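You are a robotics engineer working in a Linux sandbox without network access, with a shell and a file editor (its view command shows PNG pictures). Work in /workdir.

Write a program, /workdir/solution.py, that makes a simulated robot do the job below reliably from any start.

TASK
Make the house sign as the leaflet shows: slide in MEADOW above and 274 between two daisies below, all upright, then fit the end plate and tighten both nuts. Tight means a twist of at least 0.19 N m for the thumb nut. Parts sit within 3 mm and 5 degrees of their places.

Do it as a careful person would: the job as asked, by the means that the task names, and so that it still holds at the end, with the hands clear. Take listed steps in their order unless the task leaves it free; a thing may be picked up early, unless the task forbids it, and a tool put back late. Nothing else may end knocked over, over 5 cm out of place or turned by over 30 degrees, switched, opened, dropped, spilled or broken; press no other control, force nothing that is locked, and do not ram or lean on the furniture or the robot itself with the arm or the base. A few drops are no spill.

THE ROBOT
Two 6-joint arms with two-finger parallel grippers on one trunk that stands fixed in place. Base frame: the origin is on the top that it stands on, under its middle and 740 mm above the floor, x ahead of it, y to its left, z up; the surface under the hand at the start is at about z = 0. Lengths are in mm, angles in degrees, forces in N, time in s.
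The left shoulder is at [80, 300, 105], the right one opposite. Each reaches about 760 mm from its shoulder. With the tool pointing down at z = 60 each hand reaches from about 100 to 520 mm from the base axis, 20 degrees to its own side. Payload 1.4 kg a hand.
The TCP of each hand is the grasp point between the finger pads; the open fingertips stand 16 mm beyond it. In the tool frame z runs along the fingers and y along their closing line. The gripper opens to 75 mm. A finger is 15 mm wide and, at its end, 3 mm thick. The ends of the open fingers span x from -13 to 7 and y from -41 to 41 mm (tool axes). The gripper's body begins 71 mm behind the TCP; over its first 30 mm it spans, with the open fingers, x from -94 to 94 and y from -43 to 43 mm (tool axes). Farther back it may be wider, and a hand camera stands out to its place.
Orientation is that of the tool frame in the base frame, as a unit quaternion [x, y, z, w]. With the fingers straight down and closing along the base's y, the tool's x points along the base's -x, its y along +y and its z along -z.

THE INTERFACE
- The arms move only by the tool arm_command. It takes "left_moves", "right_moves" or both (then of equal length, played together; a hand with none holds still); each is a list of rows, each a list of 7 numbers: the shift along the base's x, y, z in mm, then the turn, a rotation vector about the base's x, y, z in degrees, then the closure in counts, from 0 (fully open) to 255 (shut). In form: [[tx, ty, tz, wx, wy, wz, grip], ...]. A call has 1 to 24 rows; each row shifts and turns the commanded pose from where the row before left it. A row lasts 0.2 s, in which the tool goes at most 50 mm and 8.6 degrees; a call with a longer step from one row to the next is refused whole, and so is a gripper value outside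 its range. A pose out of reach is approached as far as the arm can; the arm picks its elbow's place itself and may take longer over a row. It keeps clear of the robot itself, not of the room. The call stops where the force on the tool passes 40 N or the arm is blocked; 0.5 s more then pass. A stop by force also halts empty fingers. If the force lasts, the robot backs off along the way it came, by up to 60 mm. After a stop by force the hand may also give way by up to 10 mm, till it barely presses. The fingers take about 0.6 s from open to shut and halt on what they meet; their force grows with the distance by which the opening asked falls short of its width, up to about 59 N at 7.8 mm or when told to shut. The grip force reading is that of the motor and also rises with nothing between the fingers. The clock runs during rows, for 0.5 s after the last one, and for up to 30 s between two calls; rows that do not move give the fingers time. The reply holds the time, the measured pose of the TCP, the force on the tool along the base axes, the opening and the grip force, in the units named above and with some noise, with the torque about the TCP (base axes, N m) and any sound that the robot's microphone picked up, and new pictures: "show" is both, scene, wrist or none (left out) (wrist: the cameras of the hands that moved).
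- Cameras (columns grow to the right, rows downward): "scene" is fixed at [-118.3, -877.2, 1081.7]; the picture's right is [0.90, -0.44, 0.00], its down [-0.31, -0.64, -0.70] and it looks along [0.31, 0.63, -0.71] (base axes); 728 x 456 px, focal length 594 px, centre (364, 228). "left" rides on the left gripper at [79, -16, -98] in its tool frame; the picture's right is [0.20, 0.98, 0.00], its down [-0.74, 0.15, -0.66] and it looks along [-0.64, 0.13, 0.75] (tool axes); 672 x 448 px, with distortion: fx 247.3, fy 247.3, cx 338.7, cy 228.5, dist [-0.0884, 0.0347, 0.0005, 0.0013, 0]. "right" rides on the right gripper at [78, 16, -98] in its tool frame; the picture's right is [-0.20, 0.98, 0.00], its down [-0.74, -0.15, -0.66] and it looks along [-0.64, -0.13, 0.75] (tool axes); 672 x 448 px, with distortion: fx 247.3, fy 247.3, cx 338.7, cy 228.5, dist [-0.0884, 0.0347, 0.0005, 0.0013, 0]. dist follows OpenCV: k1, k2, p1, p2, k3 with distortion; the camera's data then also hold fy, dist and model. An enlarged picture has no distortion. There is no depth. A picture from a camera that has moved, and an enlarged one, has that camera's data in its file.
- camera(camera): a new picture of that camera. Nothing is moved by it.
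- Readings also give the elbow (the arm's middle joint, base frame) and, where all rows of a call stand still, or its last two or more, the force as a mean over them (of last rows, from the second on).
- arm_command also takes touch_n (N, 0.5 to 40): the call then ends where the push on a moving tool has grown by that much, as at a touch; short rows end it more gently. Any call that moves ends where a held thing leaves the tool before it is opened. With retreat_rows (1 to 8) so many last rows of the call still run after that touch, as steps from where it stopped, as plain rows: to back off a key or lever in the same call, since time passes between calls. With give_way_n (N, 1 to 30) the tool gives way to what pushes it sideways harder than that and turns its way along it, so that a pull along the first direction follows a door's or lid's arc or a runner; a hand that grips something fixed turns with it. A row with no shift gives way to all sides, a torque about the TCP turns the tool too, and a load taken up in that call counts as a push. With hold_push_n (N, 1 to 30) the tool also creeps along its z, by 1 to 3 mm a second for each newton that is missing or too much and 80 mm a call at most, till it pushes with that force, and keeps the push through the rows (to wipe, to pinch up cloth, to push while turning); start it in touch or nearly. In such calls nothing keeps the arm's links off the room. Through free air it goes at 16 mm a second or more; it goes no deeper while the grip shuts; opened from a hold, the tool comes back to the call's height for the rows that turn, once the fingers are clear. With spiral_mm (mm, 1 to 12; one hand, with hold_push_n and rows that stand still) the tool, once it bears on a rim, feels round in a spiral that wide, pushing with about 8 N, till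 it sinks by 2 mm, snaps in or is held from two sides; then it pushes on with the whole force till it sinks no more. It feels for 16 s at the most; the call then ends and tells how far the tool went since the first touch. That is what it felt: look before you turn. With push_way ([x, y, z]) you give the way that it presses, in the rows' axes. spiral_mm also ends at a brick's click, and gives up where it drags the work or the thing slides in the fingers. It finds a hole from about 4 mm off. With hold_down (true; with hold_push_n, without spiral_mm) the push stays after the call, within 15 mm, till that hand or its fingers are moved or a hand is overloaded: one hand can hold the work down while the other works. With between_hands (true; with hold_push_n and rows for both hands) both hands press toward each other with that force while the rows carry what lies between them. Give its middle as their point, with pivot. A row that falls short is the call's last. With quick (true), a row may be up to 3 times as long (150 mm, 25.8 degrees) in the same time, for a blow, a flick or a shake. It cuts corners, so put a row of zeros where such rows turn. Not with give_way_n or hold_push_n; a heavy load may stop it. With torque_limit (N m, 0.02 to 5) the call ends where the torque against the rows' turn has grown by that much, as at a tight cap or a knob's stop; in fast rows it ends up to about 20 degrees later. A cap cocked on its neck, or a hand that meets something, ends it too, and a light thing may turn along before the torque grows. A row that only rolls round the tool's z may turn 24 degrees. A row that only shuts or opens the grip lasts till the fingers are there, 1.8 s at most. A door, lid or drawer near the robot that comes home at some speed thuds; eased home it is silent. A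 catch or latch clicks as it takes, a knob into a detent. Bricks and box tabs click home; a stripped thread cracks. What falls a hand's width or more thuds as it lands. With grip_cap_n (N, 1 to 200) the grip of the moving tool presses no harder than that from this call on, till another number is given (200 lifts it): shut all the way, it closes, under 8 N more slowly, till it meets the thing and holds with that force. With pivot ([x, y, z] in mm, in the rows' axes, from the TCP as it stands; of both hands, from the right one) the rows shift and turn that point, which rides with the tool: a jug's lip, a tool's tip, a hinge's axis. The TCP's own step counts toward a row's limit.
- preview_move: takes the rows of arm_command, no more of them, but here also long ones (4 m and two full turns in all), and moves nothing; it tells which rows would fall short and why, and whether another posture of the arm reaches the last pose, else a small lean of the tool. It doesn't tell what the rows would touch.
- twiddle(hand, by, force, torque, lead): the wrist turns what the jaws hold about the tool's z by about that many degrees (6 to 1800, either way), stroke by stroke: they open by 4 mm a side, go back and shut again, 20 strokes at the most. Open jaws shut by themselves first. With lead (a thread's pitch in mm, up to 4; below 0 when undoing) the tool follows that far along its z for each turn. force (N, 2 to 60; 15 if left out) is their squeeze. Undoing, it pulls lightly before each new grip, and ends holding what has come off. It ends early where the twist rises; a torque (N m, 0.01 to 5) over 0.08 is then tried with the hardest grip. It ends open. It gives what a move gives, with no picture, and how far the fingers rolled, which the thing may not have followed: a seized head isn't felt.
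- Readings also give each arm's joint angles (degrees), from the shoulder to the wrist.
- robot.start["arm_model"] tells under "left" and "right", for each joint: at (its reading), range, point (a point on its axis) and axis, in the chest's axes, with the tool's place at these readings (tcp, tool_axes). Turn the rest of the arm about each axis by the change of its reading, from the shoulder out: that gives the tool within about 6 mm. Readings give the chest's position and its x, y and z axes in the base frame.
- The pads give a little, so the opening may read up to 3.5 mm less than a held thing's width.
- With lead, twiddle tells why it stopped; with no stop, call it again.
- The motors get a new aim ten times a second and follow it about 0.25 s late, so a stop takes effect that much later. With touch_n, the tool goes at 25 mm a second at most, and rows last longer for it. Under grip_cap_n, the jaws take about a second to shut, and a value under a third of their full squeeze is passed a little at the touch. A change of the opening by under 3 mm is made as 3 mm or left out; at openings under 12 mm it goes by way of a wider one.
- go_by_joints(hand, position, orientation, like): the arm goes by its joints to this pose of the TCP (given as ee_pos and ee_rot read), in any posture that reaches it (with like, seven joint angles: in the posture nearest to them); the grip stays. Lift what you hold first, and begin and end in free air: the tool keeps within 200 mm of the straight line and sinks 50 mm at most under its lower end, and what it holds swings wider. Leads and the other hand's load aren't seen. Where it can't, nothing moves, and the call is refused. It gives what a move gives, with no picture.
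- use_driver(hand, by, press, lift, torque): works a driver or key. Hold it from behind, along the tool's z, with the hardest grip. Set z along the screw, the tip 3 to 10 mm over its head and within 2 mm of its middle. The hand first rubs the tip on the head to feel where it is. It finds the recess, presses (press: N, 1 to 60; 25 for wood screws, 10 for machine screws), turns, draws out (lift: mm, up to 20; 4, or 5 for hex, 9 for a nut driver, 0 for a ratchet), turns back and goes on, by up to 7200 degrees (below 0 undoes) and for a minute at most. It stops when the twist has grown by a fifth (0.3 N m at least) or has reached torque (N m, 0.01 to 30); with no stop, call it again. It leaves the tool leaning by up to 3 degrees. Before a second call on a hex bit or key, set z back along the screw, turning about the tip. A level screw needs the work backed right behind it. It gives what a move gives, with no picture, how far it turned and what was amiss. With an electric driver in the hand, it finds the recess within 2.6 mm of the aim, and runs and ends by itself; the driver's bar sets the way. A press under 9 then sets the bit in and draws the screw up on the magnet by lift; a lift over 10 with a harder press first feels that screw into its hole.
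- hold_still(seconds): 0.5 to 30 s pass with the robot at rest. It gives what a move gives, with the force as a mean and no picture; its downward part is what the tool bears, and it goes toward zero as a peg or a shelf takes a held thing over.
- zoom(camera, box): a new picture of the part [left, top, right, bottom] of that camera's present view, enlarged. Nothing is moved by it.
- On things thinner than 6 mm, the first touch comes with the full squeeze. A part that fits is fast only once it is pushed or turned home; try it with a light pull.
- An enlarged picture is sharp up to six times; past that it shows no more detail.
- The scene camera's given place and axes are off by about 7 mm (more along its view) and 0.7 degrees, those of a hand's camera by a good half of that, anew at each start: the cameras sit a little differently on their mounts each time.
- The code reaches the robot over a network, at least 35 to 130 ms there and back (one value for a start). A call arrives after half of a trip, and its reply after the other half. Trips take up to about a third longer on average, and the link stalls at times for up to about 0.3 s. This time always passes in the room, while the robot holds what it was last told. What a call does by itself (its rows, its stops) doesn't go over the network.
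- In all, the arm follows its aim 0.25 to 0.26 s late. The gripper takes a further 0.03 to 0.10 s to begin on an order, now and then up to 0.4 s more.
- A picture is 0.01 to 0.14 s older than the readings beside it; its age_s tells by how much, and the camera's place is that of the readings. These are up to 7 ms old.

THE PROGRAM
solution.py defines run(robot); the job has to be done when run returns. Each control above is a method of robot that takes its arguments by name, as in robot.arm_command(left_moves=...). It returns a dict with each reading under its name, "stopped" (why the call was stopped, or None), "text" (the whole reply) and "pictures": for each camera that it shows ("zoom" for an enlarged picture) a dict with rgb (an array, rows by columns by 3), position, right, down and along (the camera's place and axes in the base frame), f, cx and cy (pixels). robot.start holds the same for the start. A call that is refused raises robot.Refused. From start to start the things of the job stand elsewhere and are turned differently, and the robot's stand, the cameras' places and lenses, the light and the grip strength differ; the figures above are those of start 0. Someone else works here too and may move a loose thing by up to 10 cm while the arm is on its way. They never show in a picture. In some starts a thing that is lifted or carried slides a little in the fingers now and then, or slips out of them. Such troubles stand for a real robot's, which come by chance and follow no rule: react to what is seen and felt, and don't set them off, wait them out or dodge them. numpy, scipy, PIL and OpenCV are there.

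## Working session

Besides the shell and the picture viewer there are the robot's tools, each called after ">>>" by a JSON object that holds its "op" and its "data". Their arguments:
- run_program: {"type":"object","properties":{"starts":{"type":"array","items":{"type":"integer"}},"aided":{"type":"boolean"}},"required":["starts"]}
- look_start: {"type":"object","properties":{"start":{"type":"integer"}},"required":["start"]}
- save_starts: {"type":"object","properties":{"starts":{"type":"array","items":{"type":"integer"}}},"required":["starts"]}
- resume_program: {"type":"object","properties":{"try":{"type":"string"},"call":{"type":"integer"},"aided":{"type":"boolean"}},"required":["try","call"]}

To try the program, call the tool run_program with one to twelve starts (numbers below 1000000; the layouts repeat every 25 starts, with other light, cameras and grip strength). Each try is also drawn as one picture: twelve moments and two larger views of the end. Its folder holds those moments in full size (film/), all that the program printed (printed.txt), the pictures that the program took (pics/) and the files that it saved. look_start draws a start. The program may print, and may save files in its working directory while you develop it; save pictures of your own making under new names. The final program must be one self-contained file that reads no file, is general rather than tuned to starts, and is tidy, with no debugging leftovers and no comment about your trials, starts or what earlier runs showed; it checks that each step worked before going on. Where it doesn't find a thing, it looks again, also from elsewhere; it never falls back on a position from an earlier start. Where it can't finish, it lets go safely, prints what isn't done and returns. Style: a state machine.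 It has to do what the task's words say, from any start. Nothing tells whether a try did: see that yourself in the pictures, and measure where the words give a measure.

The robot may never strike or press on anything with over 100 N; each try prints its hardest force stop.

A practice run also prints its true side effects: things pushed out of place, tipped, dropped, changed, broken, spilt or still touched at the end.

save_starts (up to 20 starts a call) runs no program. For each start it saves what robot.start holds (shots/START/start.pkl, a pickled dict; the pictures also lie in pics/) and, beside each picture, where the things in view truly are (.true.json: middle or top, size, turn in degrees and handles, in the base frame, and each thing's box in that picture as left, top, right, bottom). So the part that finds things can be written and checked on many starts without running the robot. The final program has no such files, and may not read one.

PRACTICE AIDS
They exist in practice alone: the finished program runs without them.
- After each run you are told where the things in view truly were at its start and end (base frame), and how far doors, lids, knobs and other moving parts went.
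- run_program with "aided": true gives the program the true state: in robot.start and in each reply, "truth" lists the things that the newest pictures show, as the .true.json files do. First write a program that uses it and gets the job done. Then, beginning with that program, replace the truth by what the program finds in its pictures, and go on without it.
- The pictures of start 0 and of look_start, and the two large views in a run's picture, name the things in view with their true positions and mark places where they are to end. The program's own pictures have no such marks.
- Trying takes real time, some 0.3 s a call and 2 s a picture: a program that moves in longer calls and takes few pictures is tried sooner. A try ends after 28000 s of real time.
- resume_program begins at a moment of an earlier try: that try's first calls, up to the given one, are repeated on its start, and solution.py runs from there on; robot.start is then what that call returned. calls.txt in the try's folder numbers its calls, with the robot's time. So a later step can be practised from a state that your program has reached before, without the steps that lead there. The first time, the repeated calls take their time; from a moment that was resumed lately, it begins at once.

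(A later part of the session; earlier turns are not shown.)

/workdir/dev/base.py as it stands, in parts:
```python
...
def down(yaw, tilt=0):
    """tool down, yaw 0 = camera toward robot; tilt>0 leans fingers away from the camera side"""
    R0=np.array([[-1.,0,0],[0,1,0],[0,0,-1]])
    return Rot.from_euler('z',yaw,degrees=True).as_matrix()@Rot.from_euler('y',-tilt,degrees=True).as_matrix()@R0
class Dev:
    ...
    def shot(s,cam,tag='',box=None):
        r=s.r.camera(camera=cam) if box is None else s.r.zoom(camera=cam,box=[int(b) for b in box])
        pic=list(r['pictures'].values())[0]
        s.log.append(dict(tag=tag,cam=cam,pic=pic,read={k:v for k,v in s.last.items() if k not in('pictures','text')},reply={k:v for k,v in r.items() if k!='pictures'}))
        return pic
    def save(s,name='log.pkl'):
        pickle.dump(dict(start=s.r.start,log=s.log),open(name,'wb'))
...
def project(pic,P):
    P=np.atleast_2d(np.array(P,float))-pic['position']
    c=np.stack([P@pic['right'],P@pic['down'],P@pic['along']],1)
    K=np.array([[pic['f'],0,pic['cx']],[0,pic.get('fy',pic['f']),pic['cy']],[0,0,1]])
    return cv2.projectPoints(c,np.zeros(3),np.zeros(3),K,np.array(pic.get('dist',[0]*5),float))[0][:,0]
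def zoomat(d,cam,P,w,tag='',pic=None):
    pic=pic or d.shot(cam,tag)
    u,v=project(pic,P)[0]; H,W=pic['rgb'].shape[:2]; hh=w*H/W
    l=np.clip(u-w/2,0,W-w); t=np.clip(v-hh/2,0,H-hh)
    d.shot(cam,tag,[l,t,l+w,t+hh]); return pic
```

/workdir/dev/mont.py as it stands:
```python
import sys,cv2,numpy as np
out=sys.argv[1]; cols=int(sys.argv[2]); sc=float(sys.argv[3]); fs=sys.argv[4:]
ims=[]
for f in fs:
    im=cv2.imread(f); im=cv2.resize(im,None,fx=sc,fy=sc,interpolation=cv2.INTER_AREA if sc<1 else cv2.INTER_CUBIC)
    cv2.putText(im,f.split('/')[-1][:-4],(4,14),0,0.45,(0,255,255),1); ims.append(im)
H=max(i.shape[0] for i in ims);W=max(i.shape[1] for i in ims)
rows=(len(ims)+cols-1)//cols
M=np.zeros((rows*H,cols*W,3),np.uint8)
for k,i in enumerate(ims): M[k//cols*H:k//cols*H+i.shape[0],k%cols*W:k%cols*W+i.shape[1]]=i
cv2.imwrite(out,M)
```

View /workdir/tmp/a.png

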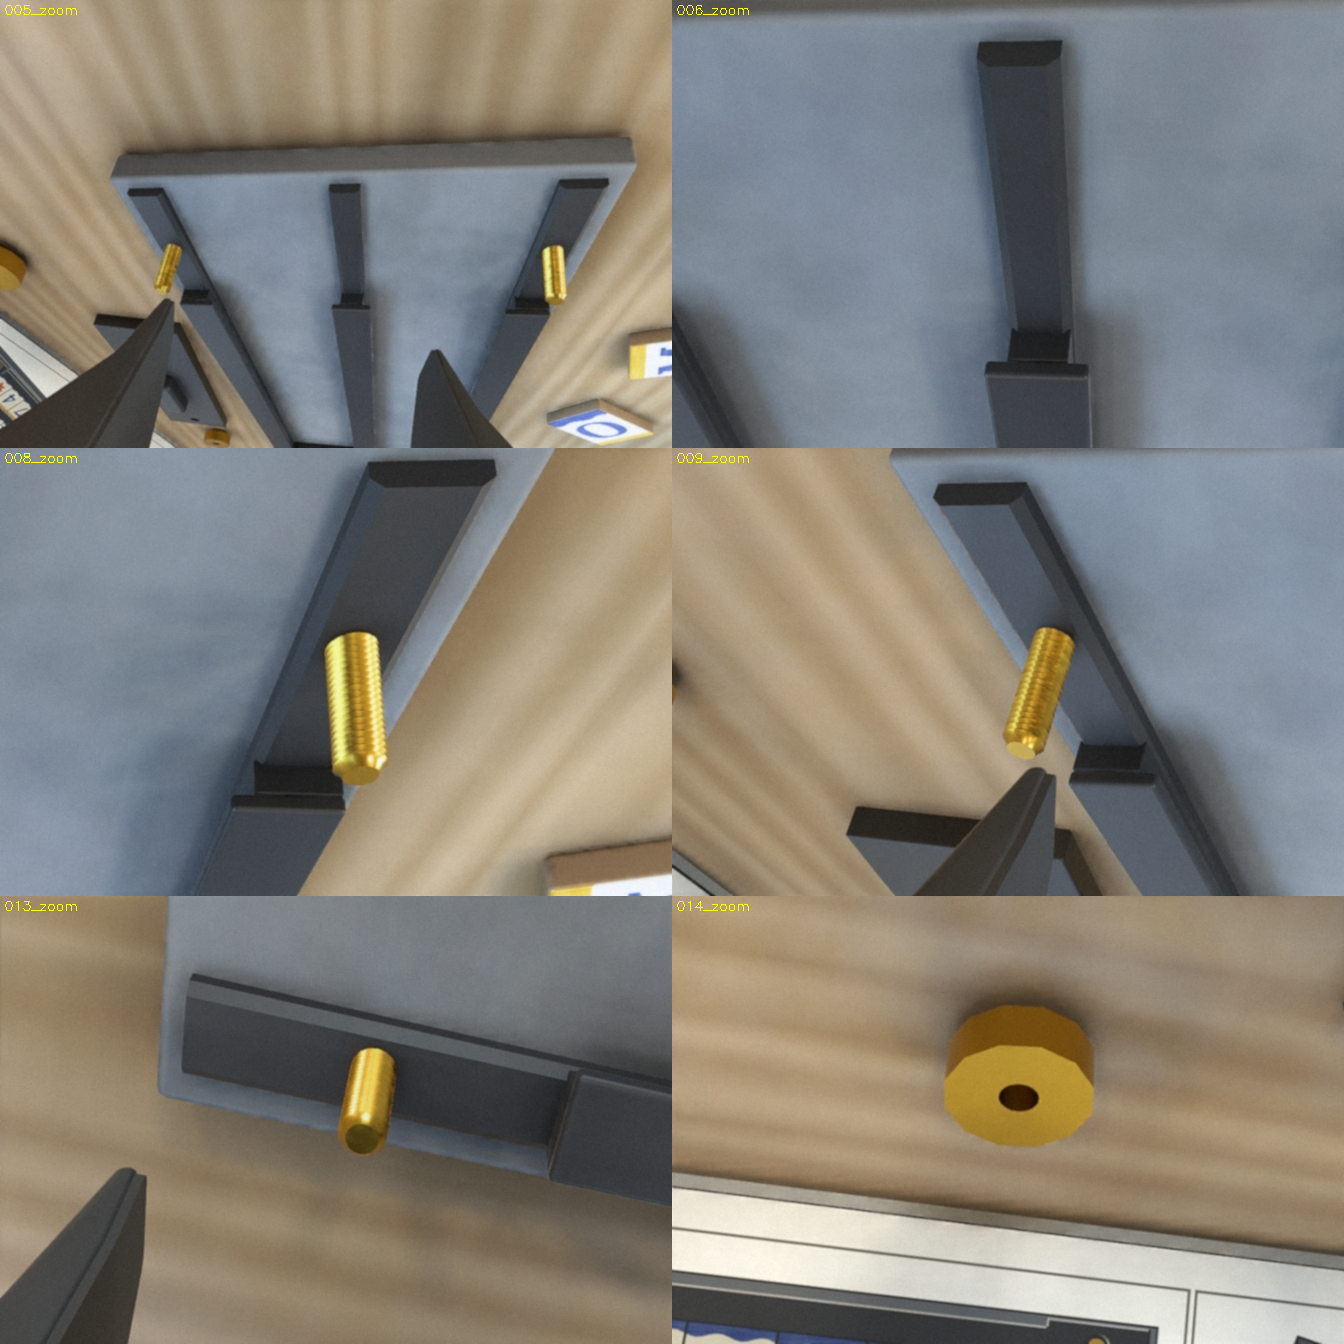

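View /workdir/tmp/b.png

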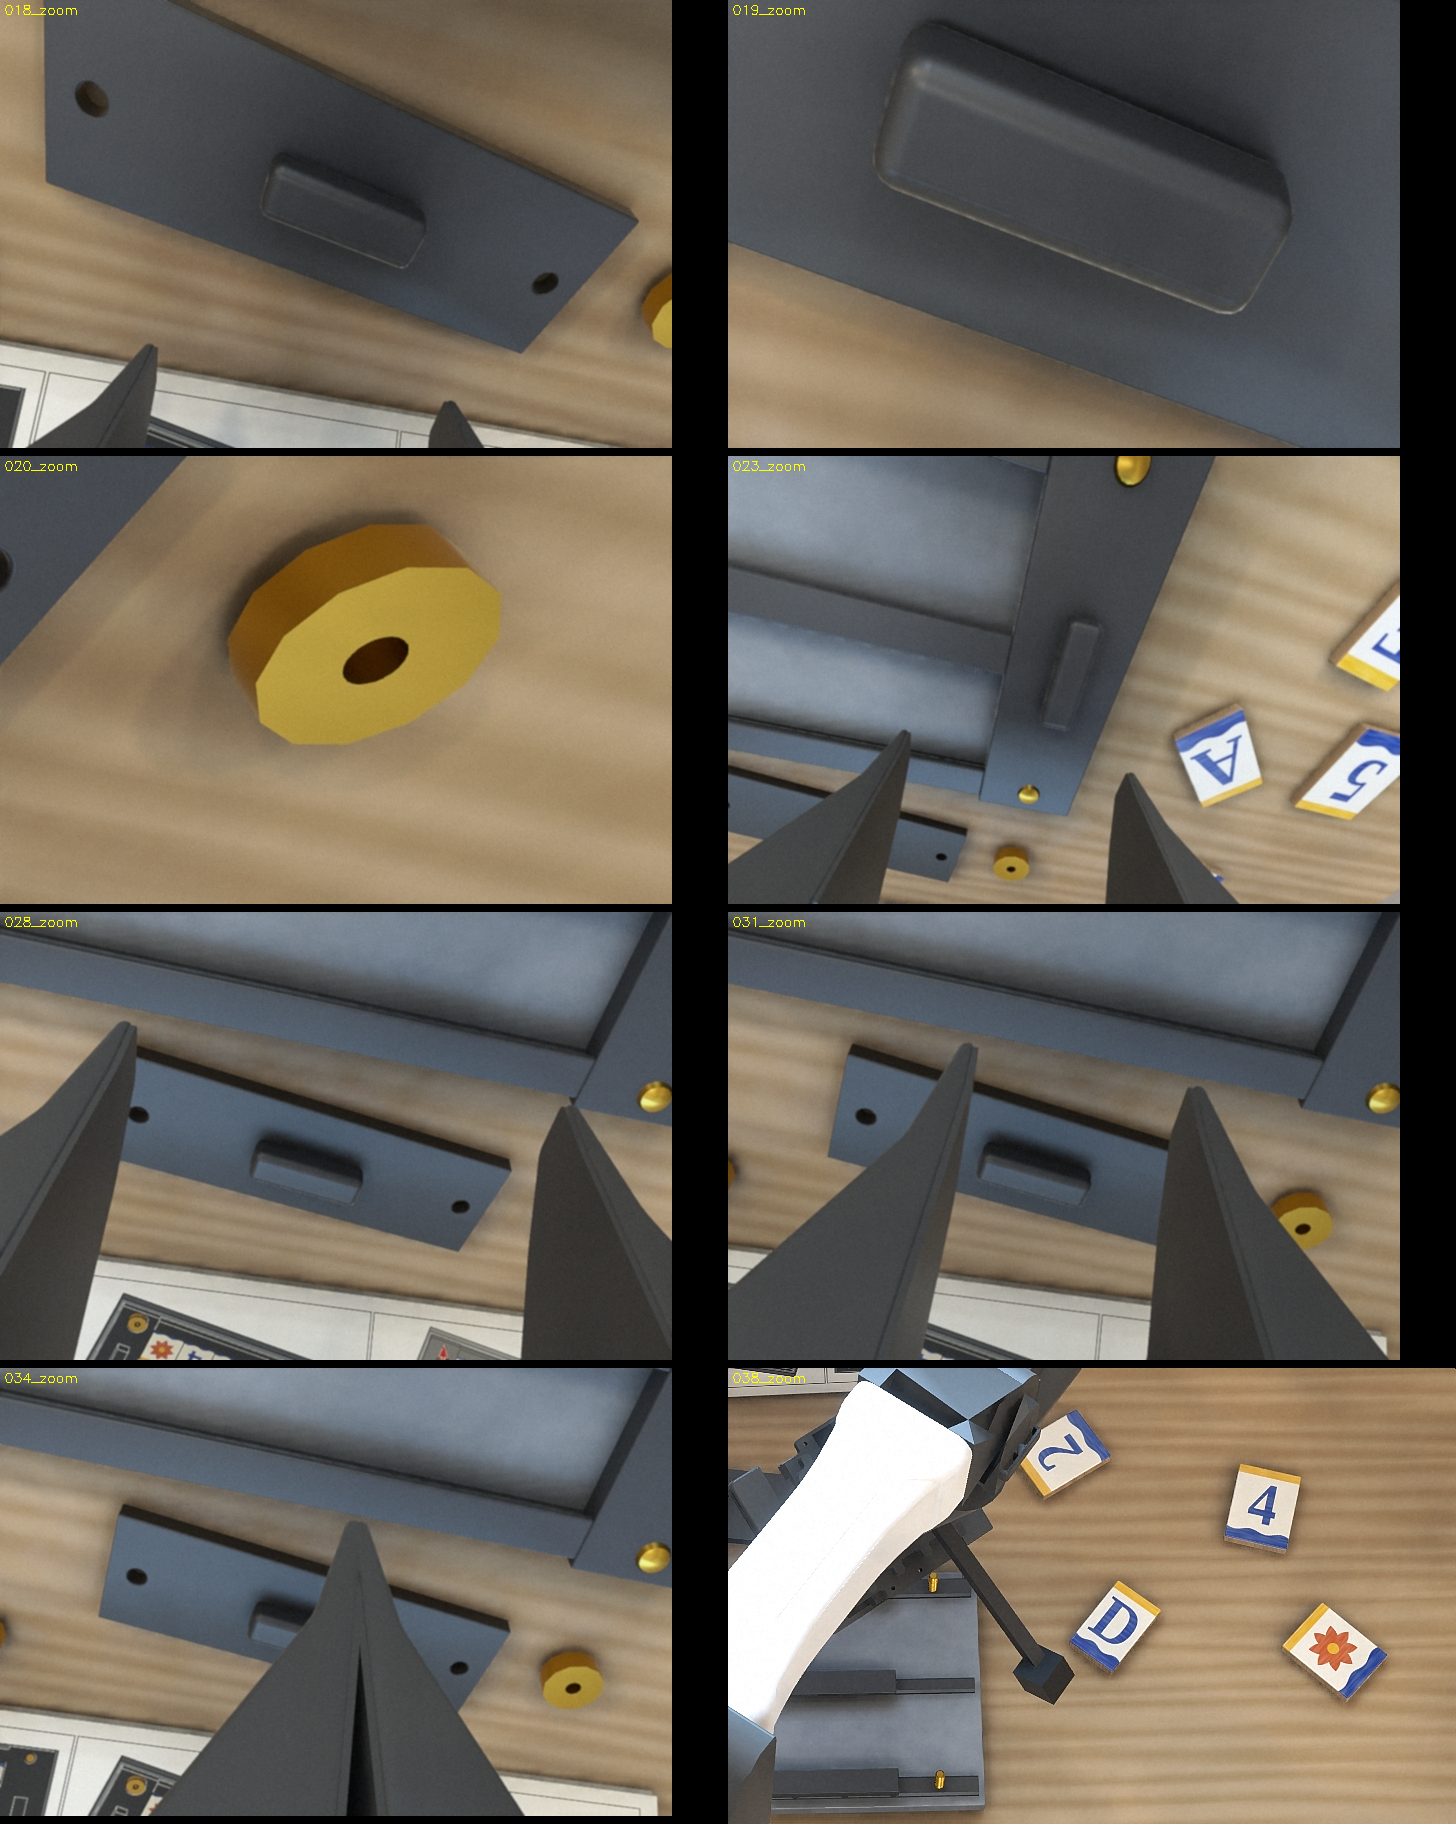

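```bash
cd /workdir; cat runs/006_start13/pics/004_left.json runs/006_start13/pics/005_zoom.json runs/006_start13/pics/008_zoom.json; echo; cat > dev/geo1.py <<'E'
import sys,json; sys.path.insert(0,'dev')
from base import *
from scipy.optimize import least_squares
def load(f):
    p=json.load(open(f+'.json')); p={k:np.array(v) if isinstance(v,list) else v for k,v in p.items()}; p['rgb']=cv2.imread(f+'.png')[:,:,::-1]; return p
R='runs/006_start13/pics/'
P0=dict(hs=12,hl=4,hlv=2,xr=156,xl=104,c=4.5,cl=7,oi=62,oo=74,li=59,lo=77,hu=9,ht=11,sx=130,sy=68,sh=38,ch=2)
# (pose id, file, u, v, point expr)
obs=[]
def o(k,f,u,v,e): obs.append((k,f,u,v,e))
A=R+'005_zoom'
o(0,A,111,181,'160,80,hs');o(0,A,637,165,'160,-80,hs');o(0,A,119,155,'160,80,0');o(0,A,631,137,'160,-80,0')
A=R+'006_zoom'
o(0,A,306,42,'xr,c,hs');o(0,A,390,40,'xr,-c,hs');o(0,A,305,55,'xr,c,hs+hlv');o(0,A,390,53,'xr,-c,hs+hlv')
o(0,A,319,67,'xr,c-ch,hs+hl');o(0,A,377,65,'xr,-c+ch,hs+hl')
o(0,A,314,362,'xl,cl,hs+hu');o(0,A,416,364,'xl,-cl,hs+hu');o(0,A,314,374,'xl,cl,hs+ht');o(0,A,416,376,'xl,-cl,hs+ht')
o(0,A,345,331,'xl,c-ch,hs+hl');o(0,A,391,332,'xl,-c+ch,hs+hl')
A=R+'008_zoom'
o(0,A,369,15,'xr,-oi,hs');o(0,A,495,12,'xr,-oo,hs');o(0,A,496,26,'xr,-oo,hs+hlv');o(0,A,481,38,'xr,-oo+ch,hs+hl');o(0,A,384,40,'xr,-oi-ch,hs+hl')
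o(0,A,233,347,'xl,-li,hs+hu');o(0,A,231,360,'xl,-li,hs+ht');o(0,A,345,361,'xl,-lo,hs+ht');o(0,A,362,325,'sx,-sy,sh');o(0,A,351,196,'sx,-sy,hs+hl')
A=R+'009_zoom'
o(0,A,266,36,'xr,oo,hs');o(0,A,355,34,'xr,oi,hs');o(0,A,275,57,'xr,oo-ch,hs+hl');o(0,A,339,55,'xr,oi+ch,hs+hl');o(0,A,349,303,'sx,sy,sh')
o(0,A,397,333,'xl,lo,hs+ht');o(0,A,481,336,'xl,li,hs+ht');o(0,A,383,189,'sx,sy,hs+hl')
A=R+'013_zoom'
o(1,A,193,78,'xr,oi,hs');o(1,A,190,88,'xr,oi,hs+hlv');o(1,A,187,101,'xr,oi+ch,hs+hl');o(1,A,182,175,'xr,oo-ch,hs+hl');o(1,A,158,195,'160,80,hs');o(1,A,362,242,'sx,sy,sh');o(1,A,375,165,'sx,sy,hs+hl')
o(1,A,580,177,'xl,li,hs+ht');o(1,A,549,284,'xl,lo,hs+ht')
A='runs/004_start13/pics/012_zoom'
o(2,A,690,351,'160,-80,hs');o(2,A,680,91,'160,80,hs');o(2,A,128,357,'-160,-80,hs');o(2,A,133,100,'-160,80,hs')
o(2,A,588,92,'xl,lo,hs+ht');o(2,A,594,335,'xl,-lo,hs+ht');o(2,A,632,94,'sx,sy,sh');o(2,A,640,314,'sx,-sy,sh');o(2,A,683,317,'xr,-oi,hs+hlv');o(2,A,679,208,'xr,c,hs+hlv')
pics={f:load(f) for _,f,*_ in obs}
names=list(P0)
Rf=Rot.from_euler('z',-92,degrees=True).as_matrix(); tf=np.array([332,214,0.])
def res(x):
    P=dict(zip(names,x[18:])); r=[]
    for k,f,u,v,e in obs:
        w=Rf@np.array(eval(e,{},P),float)+tf; pic=pics[f]
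        w=Rot.from_rotvec(x[6*k:6*k+3],degrees=True).apply(w-pic['position'])+pic['position']+x[6*k+3:6*k+6]
        r+=list(project(pic,w)[0]-[u,v])
    return np.r_[r,x[:18]*0.05,x[12:15]*1]
s=least_squares(res,np.r_[np.zeros(18),list(P0.values())],loss='soft_l1')
print(s.x[:18].reshape(3,6)); print({n:round(float(v),2) for n,v in zip(names,s.x[18:])}); print(np.round(s.fun[:-21],1))
E
python3 dev/geo1.py
```

```text
{"position": [303.6, -47.3, 127.6], "right": [-0.9756, 0.1967, -0.0975], "down": [-0.015, 0.3834, 0.9234], "along": [0.219, 0.9023, -0.3711], "f": 247.3, "cx": 338.7, "cy": 228.5, "fy": 247.3, "dist": [-0.0884, 0.0347, 0.0005, 0.0013, 0], "model": "radial", "age_s": 0.053}{"position": [303.6, -47.3, 127.6], "right": [-0.9756, 0.1967, -0.0975], "down": [-0.015, 0.3834, 0.9234], "along": [0.219, 0.9023, -0.3711], "f": 466.6, "cx": 302.8, "cy": 403.9, "age_s": 0.052}{"position": [303.6, -47.3, 127.6], "right": [-0.9756, 0.1967, -0.0974], "down": [-0.0149, 0.3834, 0.9234], "along": [0.219, 0.9023, -0.3711], "f": 1193.4, "cx": -287.8, "cy": 589.0, "age_s": 0.042}
[[ 0.86  2.27 -0.69  0.52  1.73 -4.2 ]
 [-0.06  2.01  0.02 -0.97  2.22  0.69]
 [ 0.78  0.37 -0.19  8.35 -8.59  4.63]]
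{'hs': 11.32, 'hl': 3.84, 'hlv': 2.08, 'xr': 156.11, 'xl': 105.07, 'c': 5.01, 'cl': 7.79, 'oi': 62.08, 'oo': 74.96, 'li': 59.23, 'lo': 74.71, 'hu': 9.71, 'ht': 11.79, 'sx': 130.98, 'sy': 67.84, 'sh': 35.43, 'ch': 1.48}
[-1.1 -2.  -1.8  1.1  0.5  0.2 -1.   0.1  1.6  0.3  1.8  0.6  0.5  0.3  0.2  0.7 -2.9 -0.8 -0.9  0.2  0.5 -0.5  0.3  0.5 -1.1 -1.1 -0.8  0.   1.  -0.3  0.7
 -0.1 -0.8 -0.5 -0.9 -0.1  0.1 -0.3  2.  -0.1  0.9 -0.5 -0.5  0.1  1.8 -1.1  0.4  1.4 -1.   0.9 -0.2 -0.   0.5 -0.4  0.1 -0.2 -6.5 -0.1 -1.7  0.8  0.4 -2.4
 -1.4  0.7  1.   0.3  0.5  0.5  0.2  0.5  0.2 -3.5  0.1 -0.3  0.8 -2.9 -0.6  2.9 -0.2  0.6 -1.2  6.5 -0.2  0.1  0.8 -1.4  0.2 -2.8  0.1 -0.4 -0.9  1.6  3.7
 -0.5 -0.4  0.3  0.  -0.3  0.9 -0.2  0.2  1.3 -0.6  0.4 -0.8 -0.1]
```

```bash
cd /workdir
cat > dev/kin.py <<'E'
import numpy as np
from scipy.spatial.transform import Rotation

def turn(axis, deg):
    return Rotation.from_rotvec(np.asarray(axis, float) * deg, degrees=True).as_matrix()
def pose(R=np.eye(3), p=(0, 0, 0)):
    T = np.eye(4); T[:3, :3] = R; T[:3, 3] = p; return T
def inv(T):
    return pose(T[:3, :3].T, -T[:3, :3].T @ T[:3, 3])
X, Y, Z = np.eye(3)
class Kin:
    """q = [azimuth, shoulder, elbow, wrist pitch, wrist yaw, roll] in degrees"""
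    def __init__(s, start, hand):
        m = start['arm_model'][hand]
        s.sign = 1 if m['axis'][0][2] > 0 else -1
        s.base = np.array([60., -300 * s.sign, 105])
        s.lo = np.array([-148, -88, 2, -88, -88, -118.]); s.hi = np.array([148, 118, 175, 88, 88, 118.])
    def chain(s, q):
        T = pose(turn(Z, q[0]), s.base); out = [T]
        T = T @ pose(turn(Y, q[1]), (20, 0, 0)); out.append(T)
        T = T @ pose(turn(Y, q[2]), (0, 0, 264)); out.append(T)
        T = T @ pose(turn(Y, q[3]), (-60, 0, 245)); out.append(T)
        T = T @ pose(turn(X, q[4]), (0, 0, 74.1)); out.append(T)
        T = T @ pose(turn(Z, q[5])); out.append(T)
        out.append(T @ pose(p=(44, 0, 166.2)))
        return out
    def fk(s, q): return s.chain(q)[-1]
    def ik(s, T):
        R = T[:3, :3]; w = T[:3, 3] - R @ (44, 0, 166.2) - s.base
        q0 = np.degrees(np.arctan2(w[1], w[0])); A = turn(Z, -q0); z = A @ R[:, 2]
        q4 = -np.degrees(np.arcsin(z[1])); ph = np.arctan2(z[0], z[2])
        r = np.hypot(*w[:2]) - 20 - 74.1 * np.sin(ph); h = w[2] - 74.1 * np.cos(ph)
        d = np.hypot(r, h); a, b = 264, np.hypot(60, 245)
        c = (d * d - a * a - b * b) / (2 * a * b)
        if abs(c) > 1: return None
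        e = np.arccos(c); q1 = np.degrees(np.arctan2(r, h) - np.arctan2(b * np.sin(e), a + b * c))
        q2 = np.degrees(e + np.arctan2(60, 245)); q3 = (np.degrees(ph) - q1 - q2 + 180) % 360 - 180
        M = (turn(Y, np.degrees(ph)) @ turn(X, q4)).T @ A @ R
        return np.array([q0, q1, q2, q3, q4, np.degrees(np.arctan2(M[1, 0], M[0, 0]))])
E
cat > dev/t1.py <<'E'
import sys; sys.path.insert(0,'dev')
from base import *; from kin import *
L=pickle.load(open('runs/005_start13/log.pkl','rb')); L2=pickle.load(open('runs/006_start13/log.pkl','rb'))
for h in ('left','right'):
  k=Kin(L['start'],h)
  for e in (L['log']+L2['log'][::4])[:(20 if h=='left' else 1)]:
    r=e['read']; T=pose(Rot.from_quat(r[h+'_ee_rot']).as_matrix(),r[h+'_ee_pos']); q=k.ik(T); print(q, r[h+'_joint angles'], np.abs(k.fk(q)-T).max().round(6))
    p=e['pic']
    if e['cam']==h:
        C=inv(T)@pose(np.c_[p['right'],p['down'],p['along']],p['position']); print('    cam',C[:3,3],C[:3,:3].round(4).ravel().tolist())
# zoom vs plain registration
import json
for a,b in ((0,1),(0,2),(0,3),(0,4)):
    p,z=L2['log'][a]['pic'],L2['log'][b]['pic']
    v,u=np.mgrid[:448,:672].astype(np.float32)
    c=np.stack([(u-z['cx'])/z['f'],(v-z['cy'])/z['f'],np.ones_like(u)],-1).reshape(-1,3).astype(float)
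    K=np.array([[p['f'],0,p['cx']],[0,p['fy'],p['cy']],[0,0,1]])
    m=cv2.projectPoints(c,np.zeros(3),np.zeros(3),K,p['dist'])[0].reshape(448,672,2).astype(np.float32)
    w=cv2.remap(p['rgb'],m,None,cv2.INTER_CUBIC)
    g=lambda i:cv2.GaussianBlur(cv2.cvtColor(i,cv2.COLOR_RGB2GRAY).astype(np.float32),(0,0),2)
    M=cv2.findTransformECC(g(z['rgb']),g(w),np.eye(2,3,dtype=np.float32),cv2.MOTION_TRANSLATION)[1]
    print(z['f']/p['f'],M[:,2],M[:,2]/(z['f']/p['f']), z['rgb'].mean((0,1)), w.mean((0,1)))
E
python3 dev/t1.py
```

```text
[-32.48  22.49  88.76  68.22   0.2  -32.37] [32.4, 22.5, 0.0, 88.8, 68.2, 89.7, 32.4] 0.0
    cam [ 80.49 -17.23 -95.95] [0.2029, -0.7411, -0.64, 0.9792, 0.1533, 0.1328, -0.0003, -0.6537, 0.7567]
[-41.98  21.51  91.92  66.91  -0.13  47.54] [42.0, 21.5, 0.0, 91.9, 67.0, 90.1, -47.5] 0.0
    cam [ 79.49 -16.6  -96.4 ] [0.2041, -0.7384, -0.6428, 0.979, 0.1555, 0.1322, 0.0024, -0.6563, 0.7545]
[-17.76  13.52  84.75  82.64  -0.2  -16.96] [17.7, 13.5, 0.0, 84.8, 82.6, 90.1, 17.0] 0.0
    cam [ 79.92 -16.93 -96.52] [0.2036, -0.7398, -0.6413, 0.9791, 0.1544, 0.1325, 0.0011, -0.6549, 0.7557]
[-24.29  12.49 103.57  64.45  -0.08 -84.2 ] [24.3, 12.5, 0.0, 103.6, 64.5, 90.0, 84.2] 0.0
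    cam [ 80.23 -16.78 -96.5 ] [0.2031, -0.7395, -0.6417, 0.9791, 0.1516, 0.1351, -0.0027, -0.6558, 0.7549]
[-8.63 44.98 54.01 80.83 -0.37 -8.85] [8.6, 44.9, 0.0, 54.1, 80.7, 90.3, 8.8] 0.0
    cam [ 80.09 -16.9  -96.23] [0.2028, -0.7388, -0.6426, 0.9792, 0.1537, 0.1324, 0.001, -0.6561, 0.7546]
[-25.12  36.22  70.53  73.97   0.08 -24.66] [25.1, 36.2, 0.0, 70.6, 73.9, 89.9, 24.8] 0.0
    cam [ 80.32 -17.65 -96.21] [0.2049, -0.7398, -0.6409, 0.9788, 0.1541, 0.1352, -0.0013, -0.6549, 0.7557]
[ -46.23   25.93   83.06   82.99  -25.08 -117.16] [46.3, 25.9, 0.0, 83.2, 82.9, 115.1, 117.2] 0.0
    cam [ 80.92 -16.59 -96.77] [0.2023, -0.7389, -0.6426, 0.9793, 0.152, 0.1335, -0.001, -0.6563, 0.7544]
[ -46.23   25.93   83.06   82.99  -25.08 -117.16] [46.3, 25.9, 0.0, 83.2, 82.9, 115.1, 117.2] 0.0
    cam [ 80.92 -16.59 -96.77] [0.2023, -0.739, -0.6426, 0.9793, 0.1519, 0.1335, -0.0011, -0.6563, 0.7544]
[-8.51 43.1  57.62 70.94 -0.81 -7.3 ] [8.5, 43.1, 0.0, 57.7, 70.9, 90.8, 7.3] 0.0
    cam [ 80.28 -17.29 -96.45] [0.203, -0.7396, -0.6417, 0.9792, 0.1534, 0.1329, 0.0002, -0.6553, 0.7553]
[ 4.62 16.61 93.3  71.71  0.08  5.89] [-4.6, 16.6, 0.0, 93.2, 71.8, 89.9, -5.8] 0.0
    cam [ 79.88 -17.22 -96.53] [0.2045, -0.7397, -0.641, 0.9788, 0.154, 0.1345, -0.0008, -0.655, 0.7557]
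[-11.81  17.16  80.39  83.52   0.56 -10.09] [11.8, 17.1, 0.0, 80.5, 83.4, 89.4, 10.1] 0.0
    cam [ 79.97 -17.16 -96.22] [0.2038, -0.7387, -0.6425, 0.979, 0.1536, 0.1338, -0.0001, -0.6562, 0.7545]
[-36.37  19.29  77.21  87.52 -24.85 -70.23] [36.3, 19.2, 0.0, 77.3, 87.4, 114.8, 70.2] 0.0
[ 0.39 26.23 73.46 82.15 -0.36  0.84] [0.4, 26.3, 0.0, 73.4, 82.2, 89.7, 0.9] 0.0
1.8867771936918722 [-0.32 -0.35] [-0.17 -0.19] [133.16 126.99 115.71] [114.53 108.9   98.73]
5.008491710473109 [-1.04 -1.6 ] [-0.21 -0.32] [112.01 122.01 133.68] [ 98.18 107.63 118.7 ]
4.82571775171856 [-0.99 -1.98] [-0.21 -0.41] [134.16 132.97 126.92] [115.1  113.88 108.11]
4.862110796603316 [-1.5  -0.95] [-0.31 -0.2 ] [133.23 129.13 121.43] [108.59 105.1   98.93]
```

```bash
cd /workdir; cat > dev/t2.py <<'E'
import sys; sys.path.insert(0,'dev')
from base import *; from kin import *
for h in ('left','right'):
  ims=[]
  for s in range(25):
    r=pickle.load(open(f'shots/{s}/start.pkl','rb')); T=pose(Rot.from_quat(r[h+'_ee_rot']).as_matrix(),r[h+'_ee_pos']); p=r['pictures'][h]
    C=inv(T)@pose(np.c_[p['right'],p['down'],p['along']],p['position'])
    if s<12: print(h,s,C[:3,3],Rot.from_matrix(C[:3,:3]).as_euler('ZYX',degrees=True),p['f'],p['cx'],p['cy'],p['dist'],project(p,[T[:3,:3]@[0,y,16]+T[:3,3] for y in(-37.5,37.5)]).ravel())
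    if s<12:
        im=cv2.resize(p['rgb'][150:240,230:450,::-1],None,fx=2,fy=2,interpolation=cv2.INTER_CUBIC)
        for u,v in project(p,[T[:3,:3]@[0,y,16]+T[:3,3] for y in(-37.5,37.5)]): cv2.circle(im,(int((u-230)*2),int((v-150)*2)),2,(0,0,255),-1)
        ims.append(im)
  cv2.imwrite(f'tmp/{h}.png',np.vstack([np.hstack(ims[i:i+3]) for i in range(0,12,3)]))
E
python3 dev/t2.py
```

```text
left 0 [ 78.97 -16.09 -97.54] [ 78.19  -0.11 -41.11] 247.3 338.7 228.5 [-0.09  0.03  0.    0.    0.  ] [271.03 192.27 401.31 214.62]
left 1 [ 79.26 -16.2  -97.68] [ 78.44   0.07 -41.09] 247.3 338.7 228.5 [-0.09  0.03  0.    0.    0.  ] [271.22 193.06 401.33 214.66]
left 2 [ 78.2  -17.03 -97.62] [ 78.16   0.03 -41.02] 247.3 338.7 228.5 [-0.09  0.03  0.    0.    0.  ] [272.23 191.75 402.67 214.1 ]
left 3 [ 77.73 -16.56 -97.54] [ 78.37   0.06 -40.99] 247.3 338.7 228.5 [-0.09  0.03  0.    0.    0.  ] [271.75 191.33 402.69 213.36]
left 4 [ 78.42 -15.97 -97.65] [ 78.24  -0.07 -41.02] 247.3 338.7 228.5 [-0.09  0.03  0.    0.    0.  ] [270.85 191.74 401.38 214.06]
left 5 [ 78.72 -16.53 -97.92] [ 78.25   0.08 -41.  ] 247.3 338.7 228.5 [-0.09  0.03  0.    0.    0.  ] [271.45 192.31 401.54 214.32]
left 6 [ 79.2  -16.83 -97.46] [ 78.25   0.15 -41.03] 247.3 338.7 228.5 [-0.09  0.03  0.    0.    0.  ] [271.51 193.52 401.62 215.36]
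left 7 [ 78.9  -16.73 -97.3 ] [ 78.29   0.03 -41.1 ] 247.3 338.7 228.5 [-0.09  0.03  0.    0.    0.  ] [271.84 192.84 402.25 214.83]
left 8 [ 78.36 -16.29 -97.37] [ 78.2    0.01 -41.1 ] 247.3 338.7 228.5 [-0.09  0.03  0.    0.    0.  ] [270.91 191.69 401.64 213.99]
left 9 [ 77.97 -16.19 -97.42] [ 78.23   0.14 -41.04] 247.3 338.7 228.5 [-0.09  0.03  0.    0.    0.  ] [270.37 191.37 401.34 213.53]
left 10 [ 78.4  -15.93 -97.56] [ 78.26  -0.08 -41.07] 247.3 338.7 228.5 [-0.09  0.03  0.    0.    0.  ] [270.85 191.57 401.47 213.88]
left 11 [ 79.09 -16.05 -97.6 ] [ 78.39   0.01 -41.17] 247.3 338.7 228.5 [-0.09  0.03  0.    0.    0.  ] [271.   192.41 401.27 214.21]
right 0 [ 78.61  15.18 -98.37] [101.52  -0.09 -41.09] 247.3 338.7 228.5 [-0.09  0.03  0.    0.    0.  ] [277.62 212.74 407.9  191.05]
right 1 [ 79.21  15.84 -98.05] [101.77  -0.07 -40.97] 247.3 338.7 228.5 [-0.09  0.03  0.    0.    0.  ] [277.49 214.78 407.39 192.72]
right 2 [ 77.68  17.09 -98.11] [101.59  -0.05 -41.  ] 247.3 338.7 228.5 [-0.09  0.03  0.    0.    0.  ] [274.01 212.81 404.46 190.79]
right 3 [ 78.55  17.49 -98.34] [101.76   0.04 -40.95] 247.3 338.7 228.5 [-0.09  0.03  0.    0.    0.  ] [274.14 214.25 403.78 192.01]
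right 4 [ 79.14  17.09 -97.92] [101.62  -0.1  -41.08] 247.3 338.7 228.5 [-0.09  0.03  0.    0.    0.  ] [275.06 214.54 404.87 192.81]
right 5 [ 77.61  16.34 -97.97] [101.67   0.02 -40.99] 247.3 338.7 228.5 [-0.09  0.03  0.    0.    0.  ] [275.04 212.78 405.79 190.48]
right 6 [ 78.01  15.54 -98.01] [101.63   0.06 -40.94] 247.3 338.7 228.5 [-0.09  0.03  0.    0.    0.  ] [276.35 213.23 407.02 191.02]
right 7 [ 77.87  16.53 -97.91] [101.62   0.01 -41.02] 247.3 338.7 228.5 [-0.09  0.03  0.    0.    0.  ] [274.8  213.05 405.41 190.91]
right 8 [ 79.31  16.94 -97.99] [101.63  -0.15 -41.03] 247.3 338.7 228.5 [-0.09  0.03  0.    0.    0.  ] [275.64 214.88 405.35 193.24]
right 9 [ 79.31  17.24 -98.12] [101.67  -0.02 -40.97] 247.3 338.7 228.5 [-0.09  0.03  0.    0.    0.  ] [274.86 215.21 404.33 193.33]
right 10 [ 79.69  17.   -98.25] [101.7   -0.11 -41.02] 247.3 338.7 228.5 [-0.09  0.03  0.    0.    0.  ] [275.92 215.21 405.19 193.48]
right 11 [ 78.88  15.04 -98.47] [101.64   0.08 -40.98] 247.3 338.7 228.5 [-0.09  0.03  0.    0.    0.  ] [277.81 213.62 407.78 191.56]
```

View /workdir/tmp/left.png

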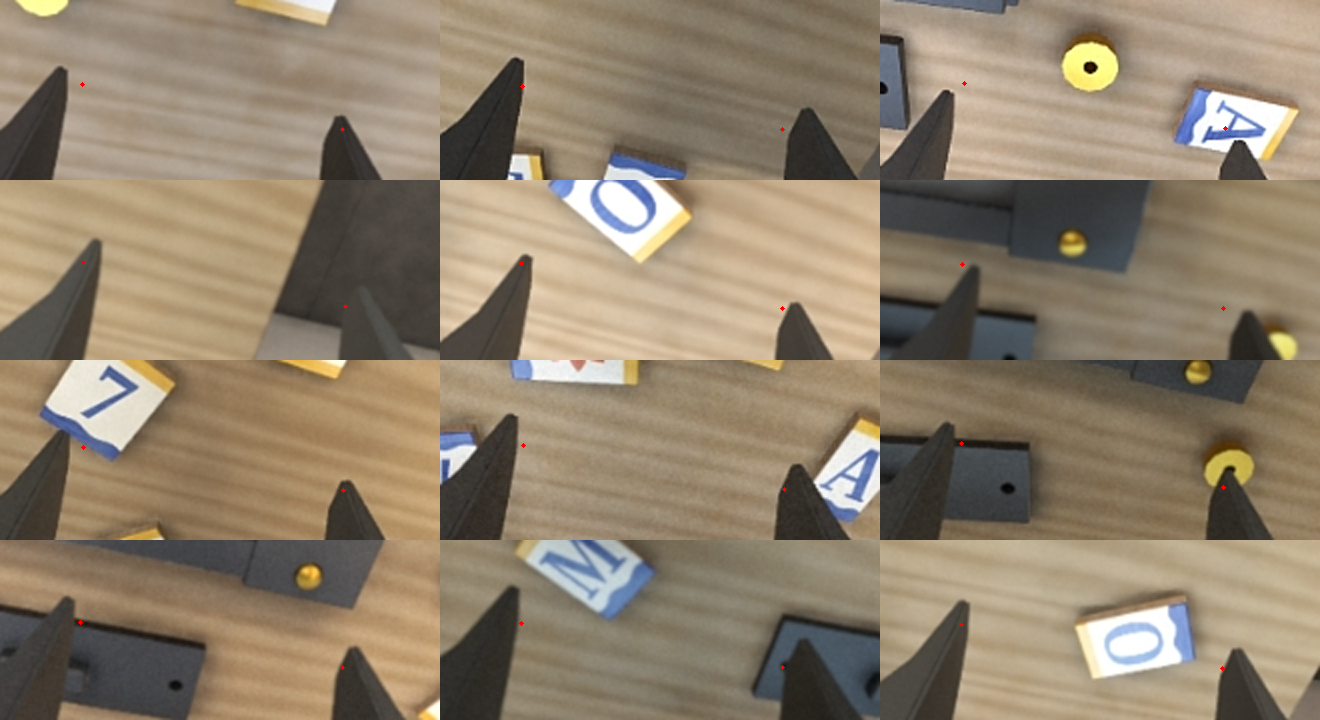

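```bash
cd /workdir; cat >> dev/base.py <<'E'
from kin import *
def goq(d,h,q,still=0,speed=1.0,**kw):
    k=Kin(d.r.start,h); T0=pose(d.cmd[h][1],d.cmd[h][0]); q0=k.ik(T0)
    n=1
    while True:
        Ts=[k.fk(q0+(q-q0)*i/n) for i in range(n+1)]
        rows=[[*map(float,b[:3,3]-a[:3,3]),*map(float,Rot.from_matrix(b[:3,:3]@a[:3,:3].T).as_rotvec(degrees=True)),d.grip[h]] for a,b in zip(Ts,Ts[1:])]
        if max(max(np.linalg.norm(r[:3])/48,np.linalg.norm(r[3:6])/8.4) for r in rows)<speed: break
        n+=1
    rows+=[[0,0,0,0,0,0,d.grip[h]]]*still
    for i in range(0,len(rows),24):
        d.last=d.r.arm_command(**{h+'_moves':rows[i:i+24]},**kw)
        if d.last['stopped']: print('STOP',d.last['stopped']); break
    if 'short' in d.last['text']: print(d.last['text'])
    d.cmd[h]=(Ts[-1][:3,3],Ts[-1][:3,:3])
    return q0
E
cat > solution.py <<'E'
import sys,os
sys.path.insert(0,'/workdir/dev')
from base import *
def run(robot):
    d=Dev(robot); rng=np.random.default_rng(int(robot.start['left_ee_pos'][2]*10))
    F=np.array([331,-8,12.])
    for h in ('left','right'):
        k=Kin(robot.start,h); home=k.ik(pose(d.cmd[h][1],d.cmd[h][0])); n=0
        cur=home
        while n<30:
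            p=np.array([rng.uniform(170,450),-k.sign*rng.uniform(-130,260),rng.uniform(75,220)])
            R=down(rng.uniform(-180,180),rng.uniform(-25,15))
            R=Rot.from_rotvec(rng.normal(0,5,3),degrees=True).as_matrix()@R
            T=pose(R,p); q=k.ik(T)
            if q is None or (q<k.lo+5).any() or (q>k.hi-5).any(): continue
            if min(k.fk(cur+(q-cur)*t)[2,3] for t in np.linspace(0,1,12))<70: continue
            if max(k.chain(cur+(q-cur)*t)[j][0,3] for t in np.linspace(0,1,12) for j in (4,6))>480: continue
            if np.abs(q-cur).max()>100: continue
            c=T@[79,0,-98,1]; a=R@[-.65,0,.76]; v=F-c[:3]
            if (v@a)/np.linalg.norm(v)<0.88 or v@(R@[-.76,0,-.65])>-10 or np.linalg.norm(v)>330: continue
            q0=goq(d,h,q,still=1); d.shot(h,dict(q=q,q0=q0)); cur=q; n+=1
            if n%3==0:
                q2=q+rng.choice([-1,1],6)*1.5; goq(d,h,q2,still=1); d.shot(h,dict(q=q2,q0=q)); cur=q2
        goq(d,h,k.ik(pose(down(0),[300,-k.sign*200,200])))
        goq(d,h,home)
    kl,kr=Kin(robot.start,'left'),Kin(robot.start,'right')
    goq(d,'left',kl.ik(pose(down(0),[260,30,150])))
    goq(d,'right',kr.ik(pose(down(75,35),[230,-90,170])))
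    for yaw,g in ((-15,255),(-15,100),(-105,100),(-105,255)):
        d.grip['left']=g; goq(d,'left',kl.ik(pose(down(yaw),[260,30,130])),still=3)
        p=zoomat(d,'right',[260,30,150],220,'fingers')
    d.save()
E
```

```text
(no output)
```

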